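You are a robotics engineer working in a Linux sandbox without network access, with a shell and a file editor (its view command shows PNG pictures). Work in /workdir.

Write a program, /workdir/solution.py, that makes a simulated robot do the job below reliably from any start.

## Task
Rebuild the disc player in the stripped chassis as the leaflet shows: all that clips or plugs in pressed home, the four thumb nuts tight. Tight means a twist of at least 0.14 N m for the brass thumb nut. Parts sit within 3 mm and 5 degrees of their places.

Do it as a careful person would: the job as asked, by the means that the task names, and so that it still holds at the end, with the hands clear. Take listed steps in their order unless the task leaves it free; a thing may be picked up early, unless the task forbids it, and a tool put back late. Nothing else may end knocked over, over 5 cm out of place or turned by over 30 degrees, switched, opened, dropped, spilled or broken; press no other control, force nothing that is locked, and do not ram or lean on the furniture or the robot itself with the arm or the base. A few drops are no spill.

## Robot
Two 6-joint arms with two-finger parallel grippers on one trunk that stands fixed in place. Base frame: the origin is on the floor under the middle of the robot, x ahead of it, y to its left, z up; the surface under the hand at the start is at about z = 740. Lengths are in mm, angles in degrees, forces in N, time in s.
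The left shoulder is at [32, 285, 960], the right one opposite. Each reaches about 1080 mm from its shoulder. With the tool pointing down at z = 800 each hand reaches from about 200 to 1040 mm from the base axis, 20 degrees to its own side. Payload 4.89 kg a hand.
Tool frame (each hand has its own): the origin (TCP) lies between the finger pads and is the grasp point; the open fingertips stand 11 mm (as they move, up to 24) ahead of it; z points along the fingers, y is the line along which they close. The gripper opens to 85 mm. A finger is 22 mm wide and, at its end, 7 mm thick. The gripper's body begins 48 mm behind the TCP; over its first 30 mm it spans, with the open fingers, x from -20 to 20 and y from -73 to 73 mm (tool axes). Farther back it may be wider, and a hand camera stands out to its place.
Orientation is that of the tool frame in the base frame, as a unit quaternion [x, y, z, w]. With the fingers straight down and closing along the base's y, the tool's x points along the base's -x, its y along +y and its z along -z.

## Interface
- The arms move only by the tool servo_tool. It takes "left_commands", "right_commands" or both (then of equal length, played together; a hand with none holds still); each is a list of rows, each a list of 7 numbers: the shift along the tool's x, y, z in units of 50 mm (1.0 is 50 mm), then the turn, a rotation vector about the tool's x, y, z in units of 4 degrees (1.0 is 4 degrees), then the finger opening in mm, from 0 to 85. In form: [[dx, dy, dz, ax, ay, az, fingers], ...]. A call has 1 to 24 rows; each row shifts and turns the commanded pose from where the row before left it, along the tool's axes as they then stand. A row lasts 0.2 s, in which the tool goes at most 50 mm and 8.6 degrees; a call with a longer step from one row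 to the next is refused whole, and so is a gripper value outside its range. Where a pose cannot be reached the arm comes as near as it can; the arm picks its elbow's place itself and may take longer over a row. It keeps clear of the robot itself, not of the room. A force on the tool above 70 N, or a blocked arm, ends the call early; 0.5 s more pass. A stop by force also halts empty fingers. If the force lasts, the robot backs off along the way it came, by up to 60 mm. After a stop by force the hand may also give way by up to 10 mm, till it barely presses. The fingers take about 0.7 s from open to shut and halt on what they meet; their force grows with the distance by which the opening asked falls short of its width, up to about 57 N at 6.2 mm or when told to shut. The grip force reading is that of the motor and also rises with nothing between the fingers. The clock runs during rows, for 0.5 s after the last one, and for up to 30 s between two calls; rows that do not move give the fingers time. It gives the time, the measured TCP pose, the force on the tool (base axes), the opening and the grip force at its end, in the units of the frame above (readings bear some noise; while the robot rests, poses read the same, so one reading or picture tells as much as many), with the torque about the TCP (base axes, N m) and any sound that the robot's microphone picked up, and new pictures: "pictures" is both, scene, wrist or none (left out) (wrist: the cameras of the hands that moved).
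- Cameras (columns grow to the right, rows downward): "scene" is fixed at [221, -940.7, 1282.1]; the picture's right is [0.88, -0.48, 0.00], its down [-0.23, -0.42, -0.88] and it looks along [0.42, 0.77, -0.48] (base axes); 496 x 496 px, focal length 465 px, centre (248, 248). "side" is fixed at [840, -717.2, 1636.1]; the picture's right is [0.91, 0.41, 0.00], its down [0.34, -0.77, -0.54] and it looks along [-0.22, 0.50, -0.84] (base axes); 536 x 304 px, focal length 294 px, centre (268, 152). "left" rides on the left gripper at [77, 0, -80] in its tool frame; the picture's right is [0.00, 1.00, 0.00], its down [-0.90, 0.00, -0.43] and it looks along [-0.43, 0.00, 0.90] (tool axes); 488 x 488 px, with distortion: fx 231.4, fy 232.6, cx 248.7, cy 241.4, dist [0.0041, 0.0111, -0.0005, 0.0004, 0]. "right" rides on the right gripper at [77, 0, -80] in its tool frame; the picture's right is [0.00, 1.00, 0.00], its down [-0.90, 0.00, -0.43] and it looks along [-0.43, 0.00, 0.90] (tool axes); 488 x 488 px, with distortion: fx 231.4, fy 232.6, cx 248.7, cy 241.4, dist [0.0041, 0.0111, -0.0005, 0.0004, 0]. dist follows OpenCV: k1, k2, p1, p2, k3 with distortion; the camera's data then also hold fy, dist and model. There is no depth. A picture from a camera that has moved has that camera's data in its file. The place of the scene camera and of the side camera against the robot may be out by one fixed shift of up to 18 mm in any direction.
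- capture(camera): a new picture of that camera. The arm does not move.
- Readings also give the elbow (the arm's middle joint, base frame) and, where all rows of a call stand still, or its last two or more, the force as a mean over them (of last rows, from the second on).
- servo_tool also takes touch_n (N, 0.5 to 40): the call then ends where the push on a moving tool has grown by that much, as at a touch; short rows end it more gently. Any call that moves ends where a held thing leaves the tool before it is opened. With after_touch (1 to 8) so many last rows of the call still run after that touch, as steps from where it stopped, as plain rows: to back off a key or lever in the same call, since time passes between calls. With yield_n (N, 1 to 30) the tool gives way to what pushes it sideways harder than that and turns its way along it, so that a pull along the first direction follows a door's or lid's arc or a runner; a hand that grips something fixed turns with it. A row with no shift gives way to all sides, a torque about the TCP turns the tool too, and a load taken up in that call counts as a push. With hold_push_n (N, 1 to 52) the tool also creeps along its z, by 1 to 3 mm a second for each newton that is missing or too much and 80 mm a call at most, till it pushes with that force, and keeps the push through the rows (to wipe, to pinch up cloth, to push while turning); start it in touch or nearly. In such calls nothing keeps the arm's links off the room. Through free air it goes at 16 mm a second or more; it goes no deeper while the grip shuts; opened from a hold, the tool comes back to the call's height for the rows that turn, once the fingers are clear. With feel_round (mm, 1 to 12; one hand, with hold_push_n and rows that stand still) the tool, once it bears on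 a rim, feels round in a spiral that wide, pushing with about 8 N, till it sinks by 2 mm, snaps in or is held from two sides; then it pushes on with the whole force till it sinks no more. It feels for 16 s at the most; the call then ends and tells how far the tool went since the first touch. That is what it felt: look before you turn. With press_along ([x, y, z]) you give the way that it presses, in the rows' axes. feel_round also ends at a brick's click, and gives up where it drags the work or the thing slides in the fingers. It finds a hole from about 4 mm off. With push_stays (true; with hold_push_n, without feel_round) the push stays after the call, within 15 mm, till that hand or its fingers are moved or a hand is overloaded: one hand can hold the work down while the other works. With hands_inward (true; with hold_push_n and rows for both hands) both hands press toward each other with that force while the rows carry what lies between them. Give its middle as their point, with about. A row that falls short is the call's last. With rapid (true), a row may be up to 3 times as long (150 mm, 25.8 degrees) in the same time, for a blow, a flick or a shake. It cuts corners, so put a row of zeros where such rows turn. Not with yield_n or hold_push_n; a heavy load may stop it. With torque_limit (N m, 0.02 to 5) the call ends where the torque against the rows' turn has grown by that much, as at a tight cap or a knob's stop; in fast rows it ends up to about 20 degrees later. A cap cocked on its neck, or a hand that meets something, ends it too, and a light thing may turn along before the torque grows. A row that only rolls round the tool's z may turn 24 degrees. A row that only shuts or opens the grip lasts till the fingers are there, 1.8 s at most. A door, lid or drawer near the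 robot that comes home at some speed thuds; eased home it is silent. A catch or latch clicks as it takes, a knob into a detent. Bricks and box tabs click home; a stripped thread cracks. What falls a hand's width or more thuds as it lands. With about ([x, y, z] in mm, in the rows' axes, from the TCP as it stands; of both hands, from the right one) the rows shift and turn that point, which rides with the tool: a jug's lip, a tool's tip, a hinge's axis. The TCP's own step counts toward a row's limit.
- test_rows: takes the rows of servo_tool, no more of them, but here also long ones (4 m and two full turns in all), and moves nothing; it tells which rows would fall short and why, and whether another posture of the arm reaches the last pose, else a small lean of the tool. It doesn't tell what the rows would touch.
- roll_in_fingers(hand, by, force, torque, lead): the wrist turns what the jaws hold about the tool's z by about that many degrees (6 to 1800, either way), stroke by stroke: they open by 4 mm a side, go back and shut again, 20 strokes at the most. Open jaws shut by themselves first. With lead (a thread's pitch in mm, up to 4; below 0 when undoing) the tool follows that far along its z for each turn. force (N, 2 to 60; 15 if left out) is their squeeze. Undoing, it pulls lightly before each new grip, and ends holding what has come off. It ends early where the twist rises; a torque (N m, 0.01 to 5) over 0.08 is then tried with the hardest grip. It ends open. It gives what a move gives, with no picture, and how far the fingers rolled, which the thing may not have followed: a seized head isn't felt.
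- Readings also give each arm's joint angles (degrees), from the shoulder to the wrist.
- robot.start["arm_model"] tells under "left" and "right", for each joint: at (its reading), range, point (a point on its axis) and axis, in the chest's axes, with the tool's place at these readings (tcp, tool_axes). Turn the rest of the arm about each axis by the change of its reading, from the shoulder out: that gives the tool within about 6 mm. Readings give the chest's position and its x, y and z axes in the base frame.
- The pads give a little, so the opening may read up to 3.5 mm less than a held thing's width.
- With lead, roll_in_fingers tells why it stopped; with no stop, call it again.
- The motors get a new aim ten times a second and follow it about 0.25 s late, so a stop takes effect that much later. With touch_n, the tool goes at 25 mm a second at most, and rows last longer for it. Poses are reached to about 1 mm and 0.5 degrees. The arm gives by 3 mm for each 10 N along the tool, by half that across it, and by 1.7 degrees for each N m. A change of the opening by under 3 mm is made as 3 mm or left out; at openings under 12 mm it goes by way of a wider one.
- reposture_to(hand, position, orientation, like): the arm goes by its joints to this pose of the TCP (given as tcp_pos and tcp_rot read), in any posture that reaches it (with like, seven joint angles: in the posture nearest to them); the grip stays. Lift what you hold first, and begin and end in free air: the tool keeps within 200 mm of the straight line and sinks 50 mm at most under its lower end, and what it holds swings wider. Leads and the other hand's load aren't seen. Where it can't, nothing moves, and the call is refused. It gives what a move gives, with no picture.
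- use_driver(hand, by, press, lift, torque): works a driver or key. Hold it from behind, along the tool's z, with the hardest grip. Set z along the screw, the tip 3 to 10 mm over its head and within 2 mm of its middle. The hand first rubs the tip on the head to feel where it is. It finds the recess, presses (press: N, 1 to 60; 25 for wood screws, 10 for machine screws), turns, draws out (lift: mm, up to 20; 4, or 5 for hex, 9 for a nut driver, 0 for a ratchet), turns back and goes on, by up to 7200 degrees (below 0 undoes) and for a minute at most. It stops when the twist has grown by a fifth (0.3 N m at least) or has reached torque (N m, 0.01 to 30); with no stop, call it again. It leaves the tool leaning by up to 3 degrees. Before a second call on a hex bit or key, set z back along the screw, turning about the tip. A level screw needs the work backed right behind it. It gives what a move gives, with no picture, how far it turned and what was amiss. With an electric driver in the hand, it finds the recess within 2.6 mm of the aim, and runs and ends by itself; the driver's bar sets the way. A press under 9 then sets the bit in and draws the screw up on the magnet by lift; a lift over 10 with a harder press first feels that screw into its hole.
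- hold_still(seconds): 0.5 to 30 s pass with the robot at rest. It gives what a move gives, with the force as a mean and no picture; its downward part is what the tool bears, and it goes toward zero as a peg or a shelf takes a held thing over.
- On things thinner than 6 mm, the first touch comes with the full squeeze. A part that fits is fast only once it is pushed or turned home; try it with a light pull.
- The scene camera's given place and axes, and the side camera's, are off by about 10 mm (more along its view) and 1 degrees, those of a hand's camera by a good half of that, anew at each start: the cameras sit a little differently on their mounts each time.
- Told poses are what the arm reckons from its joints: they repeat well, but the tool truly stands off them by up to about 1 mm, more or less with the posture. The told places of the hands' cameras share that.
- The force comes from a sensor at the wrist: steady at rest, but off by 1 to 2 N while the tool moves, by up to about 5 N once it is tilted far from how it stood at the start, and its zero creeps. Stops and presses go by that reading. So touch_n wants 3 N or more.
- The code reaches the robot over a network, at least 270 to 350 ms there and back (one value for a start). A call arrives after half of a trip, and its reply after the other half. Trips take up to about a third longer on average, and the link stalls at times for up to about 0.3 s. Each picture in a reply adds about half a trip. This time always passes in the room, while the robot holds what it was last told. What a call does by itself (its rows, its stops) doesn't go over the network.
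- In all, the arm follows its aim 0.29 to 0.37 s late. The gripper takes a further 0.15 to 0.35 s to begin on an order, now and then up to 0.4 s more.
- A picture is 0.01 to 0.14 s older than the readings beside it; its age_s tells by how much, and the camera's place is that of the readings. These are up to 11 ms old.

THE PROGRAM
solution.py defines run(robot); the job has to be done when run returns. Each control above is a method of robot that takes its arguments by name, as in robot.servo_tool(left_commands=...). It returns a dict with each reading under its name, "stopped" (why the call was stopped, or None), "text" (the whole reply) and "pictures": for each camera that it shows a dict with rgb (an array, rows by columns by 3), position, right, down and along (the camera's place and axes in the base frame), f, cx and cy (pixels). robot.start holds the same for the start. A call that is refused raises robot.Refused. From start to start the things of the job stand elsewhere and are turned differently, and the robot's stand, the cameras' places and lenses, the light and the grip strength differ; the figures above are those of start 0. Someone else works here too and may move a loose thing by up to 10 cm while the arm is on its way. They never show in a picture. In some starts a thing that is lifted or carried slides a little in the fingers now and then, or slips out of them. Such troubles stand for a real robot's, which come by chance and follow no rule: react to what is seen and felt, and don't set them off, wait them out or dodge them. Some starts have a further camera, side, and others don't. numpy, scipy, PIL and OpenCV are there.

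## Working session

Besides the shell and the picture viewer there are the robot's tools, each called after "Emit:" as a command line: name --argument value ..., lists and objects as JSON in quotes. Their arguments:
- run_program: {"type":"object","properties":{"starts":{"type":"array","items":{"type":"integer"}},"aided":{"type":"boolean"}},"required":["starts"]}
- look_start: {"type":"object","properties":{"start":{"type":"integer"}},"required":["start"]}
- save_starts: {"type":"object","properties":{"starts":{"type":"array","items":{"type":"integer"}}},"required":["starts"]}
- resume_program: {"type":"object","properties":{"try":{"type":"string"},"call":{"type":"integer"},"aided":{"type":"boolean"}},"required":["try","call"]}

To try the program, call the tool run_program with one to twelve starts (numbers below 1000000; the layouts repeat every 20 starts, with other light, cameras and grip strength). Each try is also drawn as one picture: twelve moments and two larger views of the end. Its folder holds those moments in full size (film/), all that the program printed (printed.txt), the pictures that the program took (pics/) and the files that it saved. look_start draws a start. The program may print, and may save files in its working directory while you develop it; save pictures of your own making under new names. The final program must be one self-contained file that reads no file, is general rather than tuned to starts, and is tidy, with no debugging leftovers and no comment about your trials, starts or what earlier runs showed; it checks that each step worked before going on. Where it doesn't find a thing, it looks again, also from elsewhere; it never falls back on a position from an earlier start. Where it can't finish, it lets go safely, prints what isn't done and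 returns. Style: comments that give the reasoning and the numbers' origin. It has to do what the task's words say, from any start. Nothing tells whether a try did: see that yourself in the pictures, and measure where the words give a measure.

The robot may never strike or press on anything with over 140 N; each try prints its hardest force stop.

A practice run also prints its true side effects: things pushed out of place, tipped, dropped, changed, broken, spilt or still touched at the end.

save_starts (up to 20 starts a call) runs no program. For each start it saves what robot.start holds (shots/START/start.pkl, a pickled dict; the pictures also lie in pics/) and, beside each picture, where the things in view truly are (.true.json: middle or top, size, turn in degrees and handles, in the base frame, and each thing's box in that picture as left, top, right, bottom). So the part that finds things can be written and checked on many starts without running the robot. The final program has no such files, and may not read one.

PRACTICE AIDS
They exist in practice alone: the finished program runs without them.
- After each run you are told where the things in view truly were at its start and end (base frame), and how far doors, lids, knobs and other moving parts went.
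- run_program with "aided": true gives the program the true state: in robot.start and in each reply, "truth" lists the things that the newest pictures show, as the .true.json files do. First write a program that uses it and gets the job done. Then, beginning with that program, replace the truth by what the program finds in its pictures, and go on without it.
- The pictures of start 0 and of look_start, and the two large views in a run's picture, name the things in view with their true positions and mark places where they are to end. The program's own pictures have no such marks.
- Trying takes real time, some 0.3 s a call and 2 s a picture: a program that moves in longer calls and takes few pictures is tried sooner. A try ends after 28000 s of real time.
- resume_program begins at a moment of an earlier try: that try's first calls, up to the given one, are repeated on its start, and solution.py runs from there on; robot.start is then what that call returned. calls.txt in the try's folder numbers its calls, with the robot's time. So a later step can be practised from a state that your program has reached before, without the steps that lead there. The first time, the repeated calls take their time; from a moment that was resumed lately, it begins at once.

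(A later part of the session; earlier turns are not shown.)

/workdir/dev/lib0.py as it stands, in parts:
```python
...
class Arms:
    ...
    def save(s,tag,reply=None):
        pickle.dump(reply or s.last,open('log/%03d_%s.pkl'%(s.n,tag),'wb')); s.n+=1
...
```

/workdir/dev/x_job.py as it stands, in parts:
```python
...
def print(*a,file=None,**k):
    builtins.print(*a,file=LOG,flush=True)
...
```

Emit:
run_program --starts '[222,223,225,226,227,228,229,230,232,233,244,276]'

```text
start 222: the program ran to its end; ended at 1706 s after 398 calls; force stops 0; side effects: none; picture: runs/069_start222/film.png
truly, at the start (base frame, mm): stripped player chassis middle [577.0, -25.0, 777.0], turned -90.0 degrees; mains switch block middle [662.0, 372.0, 762.0], turned 135.0 degrees; blue rubber damper middle [368.0, 222.0, 746.0], turned -154.0 degrees; blue rubber damper middle [420.0, 217.0, 746.0], turned -82.0 degrees; blue rubber damper middle [718.0, 353.0, 754.0], turned 6.0 degrees; blue rubber damper middle [743.0, 318.0, 754.0], turned -123.0 degrees; black disc drive middle [547.0, 260.0, 764.0], turned -90.0 degrees; blue display board middle [757.0, -455.0, 753.0], turned 54.0 degrees; black front panel middle [734.0, 15.0, 771.0], turned -90.0 degrees; brown mains board middle [684.0, 265.0, 762.0], turned 0.0 degrees; green decoder board middle [492.0, -270.0, 762.0], turned 85.0 degrees; white ceramic fuse middle [726.0, 407.0, 751.0], turned 62.0 degrees; finned cooler middle [672.0, -294.0, 758.0], turned 11.0 degrees; tuner module middle [673.0, -386.0, 754.0], turned 85.0 degrees; brass thumb nut middle [598.0, -360.0, 754.0], turned -17.0 degrees; brass thumb nut middle [415.0, -423.0, 746.0], turned -17.0 degrees
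truly, at the end (base frame, mm): stripped player chassis middle [573.0, -24.0, 777.0], turned -89.0 degrees; mains switch block middle [664.0, 115.0, 791.0], turned -89.0 degrees; blue rubber damper middle [638.0, -71.0, 769.0], turned -165.0 degrees; blue rubber damper middle [524.0, 40.0, 769.0], turned -98.0 degrees; blue rubber damper middle [526.0, -73.0, 769.0], turned 7.0 degrees; blue rubber damper middle [636.0, 41.0, 769.0], turned -121.0 degrees; black disc drive middle [581.0, -15.0, 791.0], turned -89.0 degrees; blue display board middle [500.0, -141.0, 781.0], turned -89.0 degrees; black front panel middle [482.0, -24.0, 786.0], turned -89.0 degrees; brown mains board middle [580.0, 114.0, 785.0], turned -89.0 degrees; green decoder board middle [589.0, -151.0, 785.0], turned -89.0 degrees; white ceramic fuse middle [540.0, 114.0, 782.0], turned 91.0 degrees; finned cooler middle [548.0, -150.0, 786.0], turned 91.0 degrees; tuner module middle [598.0, -182.0, 790.0], turned -89.0 degrees; brass thumb nut middle [526.0, -72.0, 788.0], turned -57.0 degrees; brass thumb nut middle [524.0, 40.0, 788.0], turned 31.0 degrees
The player is rebuilt.

start 223: the program ran to its end; ended at 1732 s after 425 calls; force stops 0; side effects: none; picture: runs/069_start223/film.png
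truly, at the start (base frame, mm): stripped player chassis middle [627.0, -25.0, 777.0], turned -90.0 degrees; mains switch block middle [848.0, 428.0, 754.0], turned -69.0 degrees; blue rubber damper middle [606.0, 384.0, 754.0], turned -70.0 degrees; blue rubber damper middle [468.0, 242.0, 746.0], turned -103.0 degrees; blue rubber damper middle [676.0, 429.0, 747.0], turned 50.0 degrees; black disc drive middle [597.0, 260.0, 764.0], turned -90.0 degrees; blue display board middle [804.0, -407.0, 753.0], turned -16.0 degrees; black front panel middle [784.0, 15.0, 771.0], turned -90.0 degrees; brown mains board middle [734.0, 265.0, 762.0], turned 0.0 degrees; green decoder board middle [600.0, -287.0, 762.0], turned -90.0 degrees; white ceramic fuse middle [802.0, 318.0, 751.0], turned -2.0 degrees; finned cooler middle [709.0, -287.0, 758.0], turned 93.0 degrees; tuner module middle [718.0, -364.0, 754.0], turned -45.0 degrees; brass thumb nut middle [588.0, -412.0, 754.0], turned 66.0 degrees; brass thumb nut middle [537.0, -462.0, 754.0], turned 78.0 degrees; brass thumb nut middle [651.0, -379.0, 754.0], turned -100.0 degrees
truly, at the end (base frame, mm): stripped player chassis middle [627.0, -25.0, 777.0], turned -90.0 degrees; mains switch block middle [719.0, 113.0, 791.0], turned -90.0 degrees; black disc drive middle [635.0, -16.0, 791.0], turned -90.0 degrees; blue display board middle [552.0, -140.0, 781.0], turned -90.0 degrees; black front panel middle [535.0, -25.0, 786.0], turned -90.0 degrees; brown mains board middle [635.0, 113.0, 785.0], turned -90.0 degrees; green decoder board middle [642.0, -153.0, 785.0], turned -90.0 degrees; white ceramic fuse middle [595.0, 113.0, 782.0], turned -90.0 degrees; finned cooler middle [601.0, -151.0,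 786.0], turned 90.0 degrees; tuner module middle [649.0, -184.0, 790.0], turned -90.0 degrees; brass thumb nut middle [691.0, 39.0, 788.0], turned 91.0 degrees; brass thumb nut middle [579.0, 39.0, 788.0], turned 113.0 degrees; brass thumb nut middle [691.0, -73.0, 788.0], turned -65.0 degrees; brass thumb nut middle [579.0, -73.0, 788.0], turned 26.0 degrees; grey clamp bridge middle [635.0, -16.0, 806.0], turned -90.0 degrees; blue cloth middle [613.0, -586.0, 761.0], its own corners [[743.0, -634.0, 741.0], [698.0, -559.0, 741.0], [549.0, -523.0, 741.0], [482.0, -666.0, 762.0]], 28% lying open
The player is rebuilt.

start 225: the program ran to its end; ended at 1705 s after 443 calls; force stops 0; side effects: none; picture: runs/069_start225/film.png
truly, at the start (base frame, mm): stripped player chassis middle [677.0, -25.0, 777.0], turned -90.0 degrees; mains switch block middle [811.0, 396.0, 762.0], turned 12.0 degrees; blue rubber damper middle [510.0, 154.0, 746.0], turned 10.0 degrees; blue rubber damper middle [443.0, 153.0, 746.0], turned 120.0 degrees; blue rubber damper middle [724.0, 414.0, 754.0], turned -33.0 degrees; blue rubber damper middle [876.0, 207.0, 754.0], turned 105.0 degrees; black disc drive middle [647.0, 260.0, 764.0], turned -90.0 degrees; blue display board middle [875.0, -456.0, 753.0], turned -143.0 degrees; black front panel middle [834.0, 15.0, 771.0], turned -90.0 degrees; brown mains board middle [784.0, 265.0, 762.0], turned 0.0 degrees; green decoder board middle [650.0, -287.0, 762.0], turned -90.0 degrees; white ceramic fuse middle [848.0, 310.0, 751.0], turned -4.0 degrees; finned cooler middle [764.0, -263.0, 758.0], turned -90.0 degrees; tuner module middle [570.0, -383.0, 754.0], turned 162.0 degrees; brass thumb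 nut middle [772.0, -387.0, 754.0], turned -68.0 degrees; brass thumb nut middle [706.0, -459.0, 754.0], turned 120.0 degrees
truly, at the end (base frame, mm): stripped player chassis middle [677.0, -25.0, 777.0], turned -90.0 degrees; mains switch block middle [769.0, 113.0, 791.0], turned -90.0 degrees; blue rubber damper middle [741.0, -73.0, 769.0], turned 135.0 degrees; black disc drive middle [684.0, -17.0, 791.0], turned -90.0 degrees; blue display board middle [602.0, -140.0, 781.0], turned -90.0 degrees; black front panel middle [586.0, -25.0, 786.0], turned -90.0 degrees; brown mains board middle [685.0, 113.0, 785.0], turned -90.0 degrees; green decoder board middle [692.0, -153.0, 785.0], turned -90.0 degrees; white ceramic fuse middle [645.0, 113.0, 782.0], turned -90.0 degrees; finned cooler middle [651.0, -151.0, 786.0], turned -90.0 degrees; tuner module middle [699.0, -184.0, 790.0], turned -90.0 degrees; brass thumb nut middle [629.0, 39.0, 788.0], turned -40.0 degrees; brass thumb nut middle [741.0, 39.0, 788.0], turned 152.0 degrees; brass thumb nut middle [629.0, -73.0, 788.0], turned -91.0 degrees; brass thumb nut middle [741.0, -73.0, 788.0], turned 6.0 degrees; grey clamp bridge middle [684.0, -17.0, 806.0], turned -90.0 degrees
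The player is rebuilt.

start 226: the program ran to its end; ended at 1931 s after 505 calls; force stops 1, the hardest at 70 N; side effects: none; picture: runs/069_start226/film.png
truly, at the start (base frame, mm): stripped player chassis middle [627.0, -25.0, 777.0], turned -90.0 degrees; mains switch block middle [819.0, 373.0, 762.0], turned -135.0 degrees; blue rubber damper middle [516.0, 427.0, 747.0], turned 0.0 degrees; blue rubber damper middle [384.0, 412.0, 746.0], turned -35.0 degrees; blue rubber damper middle [717.0, 381.0, 754.0], turned 79.0 degrees; blue rubber damper middle [842.0, 300.0, 747.0], turned 90.0 degrees; black disc drive middle [578.0, 250.0, 764.0], turned 170.0 degrees; blue display board middle [776.0, -397.0, 766.0], turned -90.0 degrees; black front panel middle [784.0, 15.0, 771.0], turned -90.0 degrees; brown mains board middle [734.0, 265.0, 762.0], turned 0.0 degrees; green decoder board middle [600.0, -287.0, 762.0], turned -90.0 degrees; white ceramic fuse middle [842.0, 227.0, 743.0], turned -114.0 degrees; finned cooler middle [679.0, -375.0, 758.0], turned 173.0 degrees; tuner module middle [706.0, -315.0, 755.0], turned 63.0 degrees; brass thumb nut middle [552.0, -402.0, 754.0], turned 82.0 degrees; brass thumb nut middle [473.0, -440.0, 746.0], turned -145.0 degrees
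truly, at the end (base frame, mm): stripped player chassis middle [627.0, -25.0, 777.0], turned -90.0 degrees; mains switch block middle [719.0, 113.0, 791.0], turned -90.0 degrees; blue rubber damper middle [579.0, -73.0, 769.0], turned -39.0 degrees; blue rubber damper middle [691.0, 39.0, 769.0], turned -50.0 degrees; blue rubber damper middle [691.0, -73.0, 769.0], turned 66.0 degrees; blue rubber damper middle [578.0, 39.0, 769.0], turned 96.0 degrees; black disc drive middle [635.0, -17.0, 791.0], turned -90.0 degrees; blue display board middle [553.0, -141.0, 781.0], turned -90.0 degrees; black front panel middle [536.0, -26.0, 786.0], turned -90.0 degrees; brown mains board middle [634.0, 113.0, 785.0], turned -90.0 degrees; green decoder board middle [642.0, -153.0, 785.0], turned -90.0 degrees; white ceramic fuse middle [594.0, 113.0, 782.0], turned -90.0 degrees; finned cooler middle [601.0, -151.0, 786.0], turned -90.0 degrees; tuner module middle [650.0, -184.0, 790.0], turned -90.0 degrees; brass thumb nut middle [691.0, -73.0, 788.0], turned 113.0 degrees; brass thumb nut middle [579.0, -73.0, 788.0], turned -157.0 degrees
The player is rebuilt.

start 227: the program ran to its end; ended at 1704 s after 448 calls; force stops 0; side effects: none; picture: runs/069_start227/film.png
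truly, at the start (base frame, mm): stripped player chassis middle [577.0, -75.0, 777.0], turned -90.0 degrees; mains switch block middle [794.0, 342.0, 759.0], turned 72.0 degrees; blue rubber damper middle [410.0, 127.0, 746.0], turned 109.0 degrees; blue rubber damper middle [426.0, 351.0, 746.0], turned -144.0 degrees; blue rubber damper middle [706.0, 305.0, 754.0], turned -2.0 degrees; blue rubber damper middle [732.0, 360.0, 754.0], turned -58.0 degrees; black disc drive middle [547.0, 210.0, 764.0], turned -90.0 degrees; blue display board middle [777.0, -487.0, 753.0], turned -102.0 degrees; black front panel middle [734.0, -35.0, 771.0], turned -90.0 degrees; brown mains board middle [684.0, 215.0, 762.0], turned 0.0 degrees; green decoder board middle [550.0, -337.0, 762.0], turned -90.0 degrees; white ceramic fuse middle [794.0, 177.0, 743.0], turned -118.0 degrees; finned cooler middle [664.0, -313.0, 758.0], turned -90.0 degrees; tuner module middle [645.0, -424.0, 754.0], turned 179.0 degrees; brass thumb nut middle [494.0, -459.0, 754.0], turned 161.0 degrees; brass thumb nut middle [453.0, -512.0, 748.0], turned 115.0 degrees
truly, at the end (base frame, mm): stripped player chassis middle [575.0, -75.0, 777.0], turned -90.0 degrees; mains switch block middle [668.0, 63.0, 791.0], turned -90.0 degrees; blue rubber damper middle [527.0, -11.0, 769.0], turned 172.0 degrees; blue rubber damper middle [639.0, -11.0, 769.0], turned -2.0 degrees; blue rubber damper middle [639.0, -123.0, 769.0], turned -62.0 degrees; black disc drive middle [584.0, -67.0, 791.0], turned -90.0 degrees; blue display board middle [501.0, -190.0, 781.0], turned -90.0 degrees; black front panel middle [484.0, -75.0, 786.0], turned -90.0 degrees; brown mains board middle [583.0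, 63.0, 785.0], turned -90.0 degrees; green decoder board middle [590.0, -203.0, 785.0], turned -90.0 degrees; white ceramic fuse middle [543.0, 63.0, 782.0], turned -90.0 degrees; finned cooler middle [549.0, -201.0, 786.0], turned -90.0 degrees; tuner module middle [598.0, -234.0, 790.0], turned -90.0 degrees; brass thumb nut middle [527.0, -11.0, 788.0], turned -150.0 degrees; brass thumb nut middle [527.0, -123.0, 788.0], turned 72.0 degrees; brass thumb nut middle [639.0, -11.0, 788.0], turned -38.0 degrees
decoder board: it is not where it was
The player is rebuilt.

start 228: the program ran to its end; ended at 1749 s after 437 calls; force stops 0; side effects: none; picture: runs/069_start228/film.png
truly, at the start (base frame, mm): stripped player chassis middle [627.0, 25.0, 777.0], turned -90.0 degrees; mains switch block middle [672.0, 474.0, 760.0], turned -103.0 degrees; blue rubber damper middle [455.0, 313.0, 746.0], turned -128.0 degrees; blue rubber damper middle [560.0, 464.0, 754.0], turned 103.0 degrees; blue rubber damper middle [809.0, 442.0, 754.0], turned -58.0 degrees; blue rubber damper middle [797.0, 363.0, 754.0], turned -121.0 degrees; black disc drive middle [597.0, 310.0, 764.0], turned -90.0 degrees; blue display board middle [745.0, -383.0, 753.0], turned 82.0 degrees; black front panel middle [784.0, 65.0, 771.0], turned -90.0 degrees; brown mains board middle [734.0, 315.0, 762.0], turned 0.0 degrees; green decoder board middle [600.0, -237.0, 762.0], turned -90.0 degrees; finned cooler middle [714.0, -213.0, 758.0], turned -90.0 degrees; tuner module middle [728.0, -309.0, 754.0], turned 151.0 degrees; brass thumb nut middle [561.0, -326.0, 754.0], turned 167.0 degrees; brass thumb nut middle [658.0, -425.0, 749.0], turned 179.0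 degrees; brass thumb nut middle [630.0, -332.0, 754.0], turned 86.0 degrees
truly, at the end (base frame, mm): stripped player chassis middle [626.0, 25.0, 777.0], turned -90.0 degrees; mains switch block middle [719.0, 162.0, 791.0], turned -90.0 degrees; blue rubber damper middle [690.0, 89.0, 769.0], turned -126.0 degrees; blue rubber damper middle [690.0, -23.0, 769.0], turned 87.0 degrees; blue rubber damper middle [578.0, -23.0, 769.0], turned -69.0 degrees; blue rubber damper middle [578.0, 89.0, 769.0], turned -149.0 degrees; black disc drive middle [635.0, 33.0, 791.0], turned -90.0 degrees; blue display board middle [552.0, -91.0, 781.0], turned -90.0 degrees; black front panel middle [535.0, 25.0, 786.0], turned -90.0 degrees; brown mains board middle [634.0, 163.0, 785.0], turned -90.0 degrees; green decoder board middle [641.0, -103.0, 785.0], turned -90.0 degrees; white ceramic fuse middle [594.0, 163.0, 782.0], turned -90.0 degrees; finned cooler middle [600.0, -101.0, 786.0], turned -90.0 degrees; tuner module middle [649.0, -134.0, 790.0], turned -90.0 degrees; brass thumb nut middle [690.0, 89.0, 788.0], turned 43.0 degrees; brass thumb nut middle [578.0, -23.0, 788.0], turned -41.0 degrees
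decoder board: it is not where it was
The player is rebuilt.

start 229: the program ran to its end; ended at 1822 s after 462 calls; force stops 0; side effects: none; picture: runs/069_start229/film.png
truly, at the start (base frame, mm): stripped player chassis middle [727.0, 25.0, 777.0], turned -90.0 degrees; mains switch block middle [819.0, 435.0, 762.0], turned 180.0 degrees; blue rubber damper middle [680.0, 475.0, 746.0], turned -93.0 degrees; blue rubber damper middle [624.0, 422.0, 754.0], turned 37.0 degrees; blue rubber damper middle [924.0, 273.0, 754.0], turned -148.0 degrees; blue rubber damper middle [910.0, 477.0, 747.0], turned 1.0 degrees; black disc drive middle [697.0, 310.0, 764.0], turned -90.0 degrees; blue display board middle [936.0, -358.0, 752.0], turned 135.0 degrees; black front panel middle [884.0, 65.0, 771.0], turned -90.0 degrees; brown mains board middle [834.0, 315.0, 762.0], turned 0.0 degrees; green decoder board middle [700.0, -237.0, 762.0], turned -90.0 degrees; white ceramic fuse middle [921.0, 327.0, 751.0], turned -81.0 degrees; finned cooler middle [814.0, -213.0, 758.0], turned -90.0 degrees; tuner module middle [817.0, -287.0, 766.0], turned -90.0 degrees; brass thumb nut middle [730.0, -357.0, 754.0], turned 60.0 degrees; brass thumb nut middle [791.0, -378.0, 754.0], turned -152.0 degrees
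truly, at the end (base frame, mm): stripped player chassis middle [726.0, 25.0, 777.0], turned -90.0 degrees; mains switch block middle [819.0, 163.0, 791.0], turned -90.0 degrees; black disc drive middle [734.0, 33.0, 791.0], turned -90.0 degrees; blue display board middle [652.0, -90.0, 781.0], turned -90.0 degrees; black front panel middle [636.0, 25.0, 786.0], turned -90.0 degrees; brown mains board middle [735.0, 163.0, 785.0], turned -90.0 degrees; green decoder board middle [741.0, -103.0, 785.0], turned -90.0 degrees; white ceramic fuse middle [695.0, 163.0, 782.0], turned -90.0 degrees; finned cooler middle [700.0, -101.0, 786.0], turned -90.0 degrees; tuner module middle [749.0, -134.0, 790.0], turned -90.0 degrees; brass thumb nut middle [678.0, -23.0, 788.0], turned 2.0 degrees; brass thumb nut middle [679.0, 89.0, 788.0], turned -125.0 degrees; brass thumb nut middle [791.0, 89.0, 788.0], turned 84.0 degrees; brass thumb nut middle [790.0, -23.0, 788.0], turned -128.0 degrees; grey clamp bridge middle [734.0, 33.0, 806.0], turned -90.0 degrees; blue cloth middle [713.0, -536.0, 761.0], its own corners [[843.0, -584.0, 741.0], [798.0, -509.0, 741.0], [649.0, -473.0, 741.0], [582.0, -616.0, 762.0]], 28% lying open
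mains board: it slipped out of the fingers
The player is rebuilt.

start 230: the program ran to its end; ended at 387 s after 144 calls; force stops 1, the hardest at 70 N; side effects: none; picture: runs/069_start230/film.png
truly, at the start (base frame, mm): stripped player chassis middle [727.0, -75.0, 777.0], turned -90.0 degrees; mains switch block middle [840.0, 347.0, 762.0], turned 78.0 degrees; blue rubber damper middle [604.0, 134.0, 746.0], turned -65.0 degrees; blue rubber damper middle [502.0, 119.0, 746.0], turned -77.0 degrees; blue rubber damper middle [913.0, 161.0, 754.0], turned -34.0 degrees; black disc drive middle [697.0, 210.0, 764.0], turned -90.0 degrees; blue display board middle [874.0, -296.0, 753.0], turned -84.0 degrees; black front panel middle [884.0, -35.0, 771.0], turned -90.0 degrees; brown mains board middle [834.0, 215.0, 762.0], turned 0.0 degrees; green decoder board middle [700.0, -337.0, 762.0], turned -90.0 degrees; white ceramic fuse middle [897.0, 290.0, 751.0], turned -2.0 degrees; finned cooler middle [814.0, -313.0, 758.0], turned -90.0 degrees; tuner module middle [759.0, -405.0, 754.0], turned 165.0 degrees; brass thumb nut middle [786.0, -442.0, 754.0], turned 105.0 degrees; brass thumb nut middle [604.0, -506.0, 748.0], turned -124.0 degrees; brass thumb nut middle [820.0, -438.0, 754.0], turned -173.0 degrees
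truly, at the end (base frame, mm): stripped player chassis middle [727.0, -75.0, 777.0], turned -90.0 degrees; mains switch block middle [820.0, 63.0, 791.0], turned -90.0 degrees; blue rubber damper middle [604.0, 134.0, 746.0], turned -65.0 degrees; blue rubber damper middle [502.0, 119.0, 746.0], turned -77.0 degrees; black disc drive middle [697.0, 210.0, 764.0], turned -90.0 degrees; blue display board middle [874.0, -296.0, 753.0], turned -84.0 degrees; black front panel middle [884.0, -35.0, 771.0], turned -90.0 degrees; brown mains board middle [735.0, 63.0, 785.0], turned -90.0 degrees; green decoder board middle [742.0, -203.0, 785.0], turned -90.0 degrees; white ceramic fuse middle [695.0, 63.0, 782.0], turned -90.0 degrees; finned cooler middle [814.0, -313.0, 758.0], turned -90.0 degrees; tuner module middle [816.0, -387.0, 766.0], turned -90.0 degrees; brass thumb nut middle [786.0, -442.0, 754.0], turned 105.0 degrees; brass thumb nut middle [604.0, -506.0, 748.0], turned -124.0 degrees; brass thumb nut middle [820.0, -438.0, 754.0], turned -173.0 degrees; brass thumb nut middle [725.0, -497.0, 754.0], turned -72.0 degrees
tuner: it slipped out of the fingers
Gave up: it slipped out of the fingers.
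Not done: tuner, cooler, damper, damper, damper, damper, drive, thumb nut, thumb nut, thumb nut, thumb nut, clamp bridge, display, front panel

start 232: the program ran to its end; ended at 1753 s after 448 calls; force stops 0; side effects: none; picture: runs/069_start232/film.png
truly, at the start (base frame, mm): stripped player chassis middle [577.0, 25.0, 777.0], turned -90.0 degrees; mains switch block middle [776.0, 392.0, 762.0], turned -93.0 degrees; blue rubber damper middle [372.0, 262.0, 746.0], turned 10.0 degrees; blue rubber damper middle [426.0, 309.0, 746.0], turned -38.0 degrees; blue rubber damper middle [639.0, 475.0, 746.0], turned -11.0 degrees; blue rubber damper middle [690.0, 420.0, 754.0], turned 8.0 degrees; black disc drive middle [547.0, 310.0, 764.0], turned -90.0 degrees; blue display board middle [790.0, -377.0, 752.0], turned -116.0 degrees; black front panel middle [734.0, 65.0, 771.0], turned -90.0 degrees; brown mains board middle [684.0, 315.0, 762.0], turned 0.0 degrees; green decoder board middle [519.0, -221.0, 762.0], turned 90.0 degrees; white ceramic fuse middle [757.0, 315.0, 759.0], turned -90.0 degrees; finned cooler middle [491.0, -304.0, 758.0], turned 25.0 degrees; tuner module middle [659.0, -322.0, 754.0], turned -4.0 degrees; brass thumb nut middle [611.0, -196.0, 754.0], turned -95.0 degrees; brass thumb nut middle [424.0, -397.0, 746.0], turned 117.0 degrees
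truly, at the end (base frame, mm): stripped player chassis middle [576.0, 25.0, 777.0], turned -90.0 degrees; mains switch block middle [669.0, 163.0, 791.0], turned -90.0 degrees; blue rubber damper middle [640.0, -23.0, 769.0], turned -38.0 degrees; black disc drive middle [585.0, 33.0, 791.0], turned -90.0 degrees; blue display board middle [502.0, -91.0, 781.0], turned -90.0 degrees; black front panel middle [486.0, 25.0, 786.0], turned -90.0 degrees; brown mains board middle [584.0, 163.0, 785.0], turned -90.0 degrees; green decoder board middle [591.0, -103.0, 785.0], turned -90.0 degrees; white ceramic fuse middle [544.0, 163.0, 782.0], turned -90.0 degrees; finned cooler middle [550.0, -101.0, 786.0], turned 90.0 degrees; tuner module middle [599.0, -134.0, 790.0], turned -90.0 degrees; brass thumb nut middle [528.0, -23.0, 788.0], turned 153.0 degrees; brass thumb nut middle [528.0, 89.0, 788.0], turned 149.0 degrees; brass thumb nut middle [640.0, 89.0, 788.0], turned -12.0 degrees; brass thumb nut middle [640.0, -23.0, 788.0], turned -110.0 degrees; grey clamp bridge middle [585.0, 33.0, 806.0], turned -90.0 degrees
tuner: it is not where it was
clamp bridge: it is not where it was
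The player is rebuilt.

start 233: the program ran to its end; ended at 1637 s after 404 calls; force stops 0; side effects: none; picture: runs/069_start233/film.png
truly, at the start (base frame, mm): stripped player chassis middle [727.0, 25.0, 777.0], turned -90.0 degrees; mains switch block middle [836.0, 441.0, 762.0], turned 167.0 degrees; blue rubber damper middle [602.0, 276.0, 746.0], turned -172.0 degrees; blue rubber damper middle [580.0, 386.0, 746.0], turned -150.0 degrees; blue rubber damper middle [914.0, 384.0, 754.0], turned -75.0 degrees; blue rubber damper middle [892.0, 461.0, 754.0], turned 126.0 degrees; black disc drive middle [697.0, 310.0, 764.0], turned -90.0 degrees; blue display board middle [910.0, -420.0, 752.0], turned 86.0 degrees; black front panel middle [884.0, 65.0, 771.0], turned -90.0 degrees; brown mains board middle [834.0, 315.0, 762.0], turned 0.0 degrees; green decoder board middle [700.0, -237.0, 762.0], turned -90.0 degrees; white ceramic fuse middle [768.0, 458.0, 751.0], turned 127.0 degrees; finned cooler middle [825.0, -204.0, 758.0], turned 116.0 degrees; tuner module middle [816.0, -287.0, 766.0], turned -90.0 degrees; brass thumb nut middle [653.0, -308.0, 754.0], turned -18.0 degrees; brass thumb nut middle [562.0, -415.0, 746.0], turned 31.0 degrees
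truly, at the end (base frame, mm): stripped player chassis middle [726.0, 25.0, 777.0], turned -90.0 degrees; mains switch block middle [819.0, 162.0, 791.0], turned -90.0 degrees; blue rubber damper middle [678.0, 90.0, 769.0], turned -104.0 degrees; blue rubber damper middle [790.0, 89.0, 769.0], turned 112.0 degrees; black disc drive middle [734.0, 33.0, 791.0], turned -91.0 degrees; blue display board middle [651.0, -91.0, 781.0], turned -90.0 degrees; black front panel middle [635.0, 25.0, 786.0], turned -90.0 degrees; brown mains board middle [735.0, 163.0, 785.0], turned -90.0 degrees; green decoder board middle [740.0, -103.0, 785.0], turned -90.0 degrees; white ceramic fuse middle [695.0, 163.0, 782.0], turned 90.0 degrees; finned cooler middle [699.0, -101.0, 786.0], turned 89.0 degrees; tuner module middle [748.0, -134.0, 790.0], turned -90.0 degrees; brass thumb nut middle [790.0, 89.0, 788.0], turned 1.0 degrees; brass thumb nut middle [678.0, 89.0, 788.0], turned 60.0 degrees; brass thumb nut middle [790.0, -23.0, 788.0], turned 78.0 degrees; brass thumb nut middle [678.0, -23.0, 788.0], turned -95.0 degrees
The player is rebuilt.

start 244: the program ran to its end; ended at 1936 s after 484 calls; force stops 1, the hardest at 70 N; side effects: none; picture: runs/069_start244/film.png
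truly, at the start (base frame, mm): stripped player chassis middle [627.0, -75.0, 777.0], turned -90.0 degrees; mains switch block middle [817.0, 376.0, 758.0], turned -179.0 degrees; blue rubber damper middle [437.0, 115.0, 746.0], turned 61.0 degrees; blue rubber damper middle [522.0, 374.0, 747.0], turned 180.0 degrees; blue rubber damper middle [668.0, 354.0, 754.0], turned -12.0 degrees; blue rubber damper middle [730.0, 374.0, 749.0], turned 19.0 degrees; black disc drive middle [597.0, 210.0, 764.0], turned -90.0 degrees; blue display board middle [701.0, -489.0, 753.0], turned 131.0 degrees; black front panel middle [784.0, -35.0, 771.0], turned -90.0 degrees; brown mains board middle [734.0, 215.0, 762.0], turned 0.0 degrees; green decoder board middle [600.0, -337.0, 762.0], turned -90.0 degrees; white ceramic fuse middle [735.0, 325.0, 751.0], turned -82.0 degrees; finned cooler middle [714.0, -313.0, 758.0], turned -90.0 degrees; tuner module middle [748.0, -404.0, 754.0], turned 95.0 degrees; brass thumb nut middle [550.0, -425.0, 754.0], turned -90.0 degrees; brass thumb nut middle [466.0, -499.0, 746.0], turned -83.0 degrees
truly, at the end (base frame, mm): stripped player chassis middle [626.0, -76.0, 777.0], turned -90.0 degrees; mains switch block middle [718.0, 62.0, 791.0], turned -90.0 degrees; blue rubber damper middle [578.0, -124.0, 769.0], turned 53.0 degrees; black disc drive middle [634.0, -67.0, 791.0], turned -90.0 degrees; blue display board middle [551.0, -191.0, 781.0], turned -90.0 degrees; black front panel middle [535.0, -75.0, 786.0], turned -90.0 degrees; brown mains board middle [634.0, 62.0, 785.0], turned -90.0 degrees; green decoder board middle [640.0, -204.0, 785.0], turned -90.0 degrees; white ceramic fuse middle [594.0, 62.0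, 782.0], turned -90.0 degrees; finned cooler middle [599.0, -202.0, 786.0], turned -90.0 degrees; tuner module middle [648.0, -235.0, 790.0], turned -90.0 degrees; brass thumb nut middle [690.0, -12.0, 788.0], turned 140.0 degrees; brass thumb nut middle [577.0, -124.0, 788.0], turned -97.0 degrees; brass thumb nut middle [689.0, -124.0, 788.0], turned -81.0 degrees; brass thumb nut middle [578.0, -12.0, 788.0], turned -168.0 degrees; grey clamp bridge middle [634.0, -67.0, 806.0], turned 90.0 degrees
damper: it is not where it was
The player is rebuilt.

start 276: the program ran to its end; ended at 1832 s after 466 calls; force stops 0; side effects: none; picture: runs/069_start276/film.png
truly, at the start (base frame, mm): stripped player chassis middle [677.0, 75.0, 777.0], turned -90.0 degrees; mains switch block middle [860.0, 472.0, 762.0], turned 165.0 degrees; blue rubber damper middle [491.0, 455.0, 746.0], turned -53.0 degrees; blue rubber damper middle [512.0, 346.0, 746.0], turned -90.0 degrees; blue rubber damper middle [785.0, 467.0, 754.0], turned -73.0 degrees; blue rubber damper middle [694.0, 508.0, 754.0], turned 145.0 degrees; black disc drive middle [647.0, 360.0, 764.0], turned -90.0 degrees; blue display board middle [826.0, -297.0, 766.0], turned -90.0 degrees; black front panel middle [834.0, 115.0, 771.0], turned -90.0 degrees; brown mains board middle [784.0, 365.0, 762.0], turned 0.0 degrees; green decoder board middle [650.0, -187.0, 762.0], turned -90.0 degrees; white ceramic fuse middle [896.0, 290.0, 743.0], turned -142.0 degrees; finned cooler middle [767.0, -292.0, 758.0], turned -120.0 degrees; tuner module middle [787.0, -179.0, 754.0], turned 102.0 degrees; brass thumb nut middle [706.0, -261.0, 754.0], turned 2.0 degrees; brass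 thumb nut middle [554.0, -319.0, 749.0], turned 160.0 degrees
truly, at the end (base frame, mm): stripped player chassis middle [676.0, 75.0, 777.0], turned -90.0 degrees; mains switch block middle [769.0, 213.0, 791.0], turned -90.0 degrees; black disc drive middle [684.0, 83.0, 791.0], turned -90.0 degrees; blue display board middle [602.0, -41.0, 781.0], turned -90.0 degrees; black front panel middle [586.0, 75.0, 786.0], turned -90.0 degrees; brown mains board middle [684.0, 213.0, 785.0], turned -90.0 degrees; green decoder board middle [691.0, -53.0, 785.0], turned -90.0 degrees; white ceramic fuse middle [644.0, 213.0, 783.0], turned -90.0 degrees; finned cooler middle [650.0, -51.0, 786.0], turned -90.0 degrees; tuner module middle [699.0, -84.0, 790.0], turned -90.0 degrees; brass thumb nut middle [628.0, 139.0, 788.0], turned 52.0 degrees; brass thumb nut middle [628.0, 27.0, 788.0], turned 113.0 degrees; brass thumb nut middle [740.0, 27.0, 788.0], turned 124.0 degrees; brass thumb nut middle [740.0, 139.0, 788.0], turned 58.0 degrees; grey clamp bridge middle [684.0, 83.0, 806.0], turned 90.0 degrees; blue cloth middle [663.0, -486.0, 761.0], its own corners [[793.0, -534.0, 741.0], [747.0, -459.0, 741.0], [599.0, -423.0, 741.0], [532.0, -566.0, 762.0]], 28% lying open
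switch: it is not where it was
thumb nut: it slipped out of the fingers
clamp bridge: it slipped out of the fingers
The player is rebuilt.
```

```bash
cd /workdir && cp -r runs/069_start230 keep/ && cat src/e_arm.py; tail -32 runs/069_start230/calls.txt; ls runs/069_start230/pics | grep png | tail -8
```

```text
# ---------------------------------------------------------------------------------------------
# One arm: its kinematics, its moves and its camera
# ---------------------------------------------------------------------------------------------

DOWN = pose(rotation=np.diag([-1.0, 1.0, -1.0]))  # fingers down, camera toward the robot


class Trouble(Exception):
    """A step did not work out; it may be tried again."""


class Lost(Trouble):
    """The part is not where it was thought to be."""


class Stuck(Exception):
    """A step did not work out, and trying it again would not help."""


class Eye:
    """A hand camera: told is its pose on the tool as reported, mount the correction to that,
    cast the mat's hue in its pictures."""

    def __init__(self, told):
        self.told, self.mount, self.cast = told, np.eye(4), np.array([-0.2, 0.03])

    @property
    def on_tool(self):
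        return self.told @ self.mount


class Arm:
    # Read off robot.start["arm_model"]: link lengths, and how far the upper arm, the forearm
    # and the wrist stand toward the robot's middle from the first joint's axis.
    UPPER, FORE, WRIST, TOOL = 425, 392, 100, 242
    INSETS = 138, 7, 134

    def __init__(self, robot, side):
        self.robot, self.side = robot, side
        self.sign = 1 if side == "left" else -1
        model = robot.start["arm_model"][side]
        self.root = np.add(robot.start["chest position"], model["point"][0])
        self.limits = np.delete(np.array(model["range"]), 2, axis=0) + (4, -4)  # the third is fixed
        self.snaps, self.bent = 0, False
        self.read(robot.start)
        self.aim, self.jaw = self.tool, min(self.opening, 85)
        self.eye = Eye(inverse(self.tool) @ told_place(robot.start["pictures"][side]))

    def read(self, reply):
        self.reply = reply
        self.tool = pose(reply[self.side + "_tcp_pos"],
                         Rotation.from_quat(reply[self.side + "_tcp_rot"]).as_matrix())
        self.opening = reply[self.side + "_opening"]
        self.force = np.array(reply[self.side + "_contact_force"])
        self.listen(reply)

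    def listen(self, reply):
        self.snaps += bool(re.search("^heard.*snap", reply["text"], re.MULTILINE))

    def joints(self, tool):
        """The six joint angles for a tool pose, elbow up, wrist behind; None if out of reach."""
        wrist = tool[:3, 3] - self.TOOL * tool[:3, 2] - self.root
        radius = np.hypot(*wrist[:2])
        if radius < self.INSETS[2] + 30:
            return None
        heading = np.arctan2(wrist[1], wrist[0]) + self.sign * np.arcsin(self.INSETS[2] / radius)
        ahead = np.array([np.cos(heading), np.sin(heading), 0])
        left = np.cross(Z, ahead)
        link = unit(np.cross(tool[:3, 2], left))
        x, z = (wrist - self.WRIST * link) @ np.array([ahead, Z]).T
        cosine = (x * x + z * z - self.UPPER ** 2 - self.FORE ** 2) / (2 * self.UPPER * self.FORE)
        if abs(cosine) > 0.985:  # a straight elbow cannot follow small moves
            return None
        elbow = np.arccos(cosine)
        shoulder = (np.arctan2(x, z)
                    - np.arctan2(self.FORE * np.sin(elbow), self.UPPER + self.FORE * cosine))
        found = np.degrees([-self.sign * heading, shoulder, elbow,
                            shoulder + elbow + np.arctan2(link[2], link @ ahead),
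                            np.arccos(-self.sign * tool[:3, 2] @ left),
                            -self.sign * np.arctan2(link @ tool[:3, 1], -link @ tool[:3, 0])])
        within = (found > self.limits[:, 0]) & (found < self.limits[:, 1])
        supple = 25 < found[4] < 155  # the wrist locks at 0 and 180
        # By test_rows: a wrist cocked upward meets the upper arm before the elbow's range ends.
        cramped = found[2] + max(0, found[3] - 210) / 5 > 159.5
        return found if within.all() and supple and not cramped else None

    def chain(self, joints):
        """The tool pose at these joint angles, and balls (x, y, z, radius) that cover the arm."""
        frame = pose(self.root) @ turn(Z, -self.sign * joints[0])
        upper = frame @ turn(Y, joints[1])
        fore = upper @ shift(0, 0, self.UPPER) @ turn(Y, joints[2])
        link = fore @ shift(0, -self.sign * self.INSETS[2], self.FORE) @ turn(Y, -joints[3])
        wrist = link @ shift(self.WRIST, 0, 0) @ turn(X, self.sign * (joints[4] - 90))
        tool = wrist @ shift(0, 0, -self.TOOL) @ turn(Z, self.sign * joints[5]) @ DOWN
        a, b, c = -self.sign * np.array(self.INSETS)
        cap = (0, self.sign * 14, self.FORE)
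        spans = [(upper, (0, a, 150), (0, a, self.UPPER), 62),
                 (fore, (0, b, 0), (0, b, self.FORE), 48),
                 (fore, (0, self.sign * 10, 0), (0, a, 0), 62),
                 (fore, cap - 70 * Z, cap, 50),
                 (fore, (0, 0, self.FORE), (0, c, self.FORE), 46),
                 (link, (-20, 0, 0), (self.WRIST, 0, 0), 46),
                 (wrist, (0, 0, 20), (0, 0, -60), 46)]
        return tool, np.vstack([np.c_[apply(place, np.linspace(start, end, 8)), np.full(8, radius)]
                                for place, start, end, radius in spans])

    def rows(self, poses, jaw, stride):
        """servo_tool's rows through these poses, each with the pose that it ends at. A row goes
        stride mm at most, and turns just under the 8.6 degrees allowed."""
        rows, last = [], self.aim
        for goal in poses:
            start, step = last, step_of(inverse(last) @ goal)
            count = max(1, int(np.ceil(np.divide(apart(last, goal), (stride, 8.3)).max())))
            for k in range(1, count + 1):
                here = start @ twist(step * k / count)
                rows.append(([*(step_of(inverse(last) @ here) / (50, 50, 50, 4, 4, 4)), jaw], here))
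                last = here
        return rows

    def move(self, poses, jaw=None, stride=48, rest=0, look=False, **options):
        """Moves through the poses and rests for some rows. Tells whether it got to the end."""
        self.jaw = self.jaw if jaw is None else float(np.clip(jaw, 0, 85))
        rows = self.rows(list(poses) + [poses[-1] if poses else self.aim] * rest, self.jaw, stride)
        while rows:
            now, rows = rows[:24], rows[24:]
            commands = {self.side + "_commands": [row for row, _ in now]}
            pictures = "wrist" if look and not rows else "none"
            self.read(self.robot.servo_tool(**commands, pictures=pictures, **options))
            self.aim = now[-1][1]
            if self.reply["stopped"] or re.search("out of reach|leant on", self.reply["text"]):
                self.aim = self.tool
                if "left the tool" in (self.reply["stopped"] or ""):
                    raise Lost("it slipped out of the fingers")
                return False
        distance, degrees = apart(self.aim, self.tool)
        pushing, free = "hold_push_n" in options, np.linalg.norm(self.force) < 6
        if pushing or (free and (self.bent or distance > 3 or degrees > 1.5)):
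            self.aim = self.tool  # the robot has shifted its own aim
        self.bent = pushing or (self.bent and not free)
        return True

    def settle(self, goal, within, yaw=None):
        """Nudges the tool toward a pose, and if a tolerance is given, its yaw as well. The joints
        move in steps worth about 1 mm, so a nudge may do nothing or too much."""
        for _ in range(4):
            miss = goal[:3, 3] - self.tool[:3, 3]
            degrees = step_of(goal @ inverse(self.tool))[5] if yaw else 0
            if (np.abs(miss) < within).all() and abs(degrees) <= (yaw or 0):
                break
            turned = turn(Z, 0.6 * degrees) @ self.aim
            self.move([pose(self.aim[:3, 3] + 0.6 * miss, turned[:3, :3])])

    def lower(self, distance, force=5, **options):
        """Goes straight down, at 10 mm a second, till it touches. Tells whether it did."""
        return not self.move([moved(self.aim, -distance * Z)], stride=2, touch_n=force, **options)

    def push(self, force, **options):
        """Presses straight down, however the tool leans. Under load the arm bends sideways, by
        1 mm for each 7 N, so it first gives way to what is left of that from the last push."""
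        aside = self.force * (1, 1, 0) / 7 * (self.bent and "feel_round" not in options)
        self.move([moved(self.aim, aside)], rest=3, hold_push_n=force,
                  press_along=list(-self.aim[2, :3]), **options)

    def roll(self, degrees, torque, lead):
        """Screws on what the fingers hold, and leaves them open. Tells whether the twist rose to
        the torque, and how far they rolled."""
        self.read(self.robot.roll_in_fingers(hand=self.side, by=degrees, torque=torque, lead=lead))
        self.aim, self.jaw = self.tool, self.opening
        text = self.reply["text"]
        return "rose to the torque" in text, abs(float(re.search(r"rolled: (\S+)", text)[1]))

    def view(self):
        """The picture that came with the last move, or a new one."""
        reply = self.reply
        if self.side not in (reply.get("pictures") or {}):
            reply = self.robot.capture(camera=self.side)
            self.listen(reply)
        return View(reply["pictures"][self.side], self.eye, self.opening)
113 316.6 s servo_tool
114 318.4 s servo_tool
115 320.1 s servo_tool
116 321.4 s servo_tool
117 322.8 s servo_tool
118 325.3 s servo_tool
119 326.9 s servo_tool
120 329.3 s servo_tool
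121 331.1 s servo_tool
122 332.9 s servo_tool
123 334.7 s servo_tool
124 336.5 s servo_tool
125 338.3 s servo_tool
126 340.1 s servo_tool
127 341.9 s servo_tool
128 343.8 s servo_tool
129 345.0 s servo_tool
130 346.4 s servo_tool
131 350.8 s servo_tool
132 356.2 s servo_tool
133 358.0 s servo_tool
134 359.9 s servo_tool
135 362.1 s servo_tool
136 363.3 s servo_tool
137 366.2 s servo_tool
138 368.0 s servo_tool
139 373.9 s servo_tool
140 375.5 s servo_tool
141 378.9 s servo_tool
142 380.8 s servo_tool
143 382.1 s servo_tool
144 386.9 s servo_tool
113_left.png
121_left.png
125_left.png
145_left.png
159_left.png
162_right.png
163_right.png
172_right.png
```

```bash
cd /workdir && python3 - <<'E'
from PIL import Image
import glob
fs=sorted(glob.glob('runs/069_start230/film/*'));print(fs)
ims=[Image.open(f'runs/069_start230/pics/{n}_right.png').rotate(180).convert('RGB') for n in (163,172)]+[Image.open(f).convert('RGB') for f in fs if f.endswith('png')][-2:]
W=Image.new('RGB',(1800,500));x=0
for im in ims:
    im=im.resize((int(im.width*450/im.height),450));W.paste(im,(x,0));x+=im.width
W.save('view/a.png')
E
cat > solution.py <<'E'
def run(robot):
    def say(r): print([l for l in r["text"].splitlines() if not l.startswith(("left", "chest"))], r["stopped"] if "stopped" in r else "")
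    say(robot.start)
    say(robot.servo_tool(right_commands=[[0]*7]*4, pictures="wrist"))
    say(robot.servo_tool(right_commands=[[0,0,-.1,0,0,0,0]]*6, touch_n=20, pictures="wrist"))
    say(robot.servo_tool(right_commands=[[0,0,-.1,0,0,0,0]]*6, touch_n=20, pictures="wrist"))
E
```

```text
['runs/069_start230/film/00_0s.png', 'runs/069_start230/film/01_22s.png', 'runs/069_start230/film/02_43s.png', 'runs/069_start230/film/03_68s.png', 'runs/069_start230/film/04_89s.png', 'runs/069_start230/film/05_142s.png', 'runs/069_start230/film/06_160s.png', 'runs/069_start230/film/07_193s.png', 'runs/069_start230/film/08_232s.png', 'runs/069_start230/film/09_282s.png', 'runs/069_start230/film/10_331s.png', 'runs/069_start230/film/11_387s.png']
```

View /workdir/view/a.png

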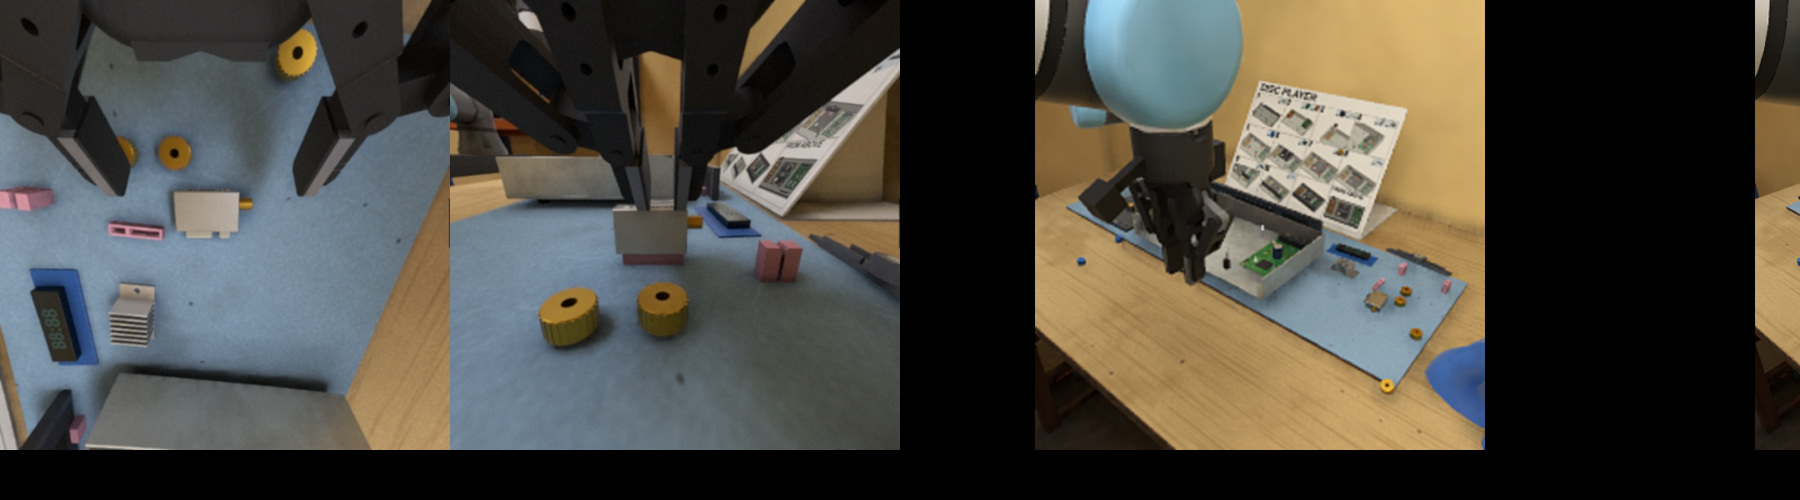

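Emit:
resume_program --try "069_start230" --call 141

```text
start 230: the program ran to its end; ended at 385 s after 3 calls; force stops 1, the hardest at 70 N; side effects: none; picture: runs/070_start230/film.png
truly, at the start (base frame, mm): stripped player chassis middle [727.0, -75.0, 777.0], turned -90.0 degrees; mains switch block middle [840.0, 347.0, 762.0], turned 78.0 degrees; blue rubber damper middle [604.0, 134.0, 746.0], turned -65.0 degrees; blue rubber damper middle [502.0, 119.0, 746.0], turned -77.0 degrees; blue rubber damper middle [913.0, 161.0, 754.0], turned -34.0 degrees; black disc drive middle [697.0, 210.0, 764.0], turned -90.0 degrees; blue display board middle [874.0, -296.0, 753.0], turned -84.0 degrees; black front panel middle [884.0, -35.0, 771.0], turned -90.0 degrees; brown mains board middle [834.0, 215.0, 762.0], turned 0.0 degrees; green decoder board middle [700.0, -337.0, 762.0], turned -90.0 degrees; white ceramic fuse middle [897.0, 290.0, 751.0], turned -2.0 degrees; finned cooler middle [814.0, -313.0, 758.0], turned -90.0 degrees; tuner module middle [759.0, -405.0, 754.0], turned 165.0 degrees; brass thumb nut middle [786.0, -442.0, 754.0], turned 105.0 degrees; brass thumb nut middle [604.0, -506.0, 748.0], turned -124.0 degrees; brass thumb nut middle [820.0, -438.0, 754.0], turned -173.0 degrees
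truly, at the end (base frame, mm): stripped player chassis middle [727.0, -75.0, 777.0], turned -90.0 degrees; mains switch block middle [820.0, 63.0, 791.0], turned -90.0 degrees; blue rubber damper middle [604.0, 134.0, 746.0], turned -65.0 degrees; blue rubber damper middle [502.0, 119.0, 746.0], turned -77.0 degrees; blue rubber damper middle [913.0, 161.0, 754.0], turned -34.0 degrees; black disc drive middle [697.0, 210.0, 764.0], turned -90.0 degrees; blue display board middle [874.0, -296.0, 753.0], turned -84.0 degrees; black front panel middle [884.0, -35.0, 771.0], turned -90.0 degrees; brown mains board middle [735.0, 63.0, 785.0], turned -90.0 degrees; green decoder board middle [742.0, -203.0, 785.0], turned -90.0 degrees; white ceramic fuse middle [695.0, 63.0, 782.0], turned -90.0 degrees; finned cooler middle [814.0, -313.0, 758.0], turned -90.0 degrees; tuner module middle [816.0, -387.0, 766.0], turned -90.0 degrees; brass thumb nut middle [786.0, -442.0, 754.0], turned 105.0 degrees; brass thumb nut middle [604.0, -506.0, 748.0], turned -124.0 degrees; brass thumb nut middle [820.0, -438.0, 754.0], turned -173.0 degrees
['t: 378.9', 'right_tcp_pos: [818.0, -403.6, 806.3]', 'right_tcp_rot: [0.656, -0.65, -0.272, -0.271]', 'right_contact_force: [-0.8, -0.1, 0.9]', 'right_moment: [-0.02, 0.02, -0.13]', 'right_opening: 7.2', 'right_finger_force: 2.2', 'right_joint angles: [-21.5, 52.4, 0.0, 69.5, 101.4, 48.9, -119.7]', 'right_elbow: [376.0, -537.0, 1218.8]', "right joints allow a turn about the tool's z of: [290.0, -50.0]", 'stops so far: 1, the hardest at 70 N', 'stopped in row 13 (right hand): the held thing left the tool; the commanded pose is now the measured one'] stopped in row 13 (right hand): the held thing left the tool; the commanded pose is now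 the measured one
['t: 380.9', 'right_tcp_pos: [818.3, -403.5, 806.1]', 'right_tcp_rot: [0.656, -0.65, -0.27, -0.271]', 'right_contact_force: [-1.5, -1.7, 3.7]', 'right_mean force: [-1.75, -1.64, 3.7]', 'right_moment: [0.06, 0.08, -0.08]', 'right_opening: 0.0', 'right_finger_force: 33.9', 'right_joint angles: [-21.5, 52.3, 0.0, 69.7, 101.9, 48.9, -119.6]', 'right_elbow: [375.9, -537.2, 1220.0]', "right joints allow a turn about the tool's z of: [290.0, -50.0]", 'stops so far: 1, the hardest at 70 N'] None
['t: 382.3', 'right_tcp_pos: [818.6, -411.7, 814.0]', 'right_tcp_rot: [0.656, -0.65, -0.27, -0.272]', 'right_contact_force: [-0.6, 0.3, -0.1]', 'right_moment: [0.02, 0.03, -0.14]', 'right_opening: 0.0', 'right_finger_force: 34.7', 'right_joint angles: [-22.1, 51.9, 0.0, 69.1, 100.4, 49.1, -120.3]', 'right_elbow: [372.7, -538.8, 1222.1]', "right joints allow a turn about the tool's z of: [290.0, -50.0]", 'stops so far: 1, the hardest at 70 N', 'stopped in row 3 (right hand): the held thing left the tool; the commanded pose is now the measured one'] stopped in row 3 (right hand): the held thing left the tool; the commanded pose is now the measured one
['t: 384.7', 'right_tcp_pos: [818.9, -433.1, 835.4]', 'right_tcp_rot: [0.656, -0.65, -0.27, -0.272]', 'right_contact_force: [0.1, 0.3, 0.6]', 'right_moment: [-0.05, 0.1, -0.07]', 'right_opening: 0.0', 'right_finger_force: 35.5', 'right_joint angles: [-23.5, 51.0, 0.0, 67.0, 96.3, 49.6, -122.1]', 'right_elbow: [366.2, -545.0, 1228.1]', "right joints allow a turn about the tool's z of: [290.0, -50.0]", 'stops so far: 1, the hardest at 70 N'] None
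```

```bash
cd /workdir && cp data/solution_v14.py solution.py
```

```text
(no output)
```

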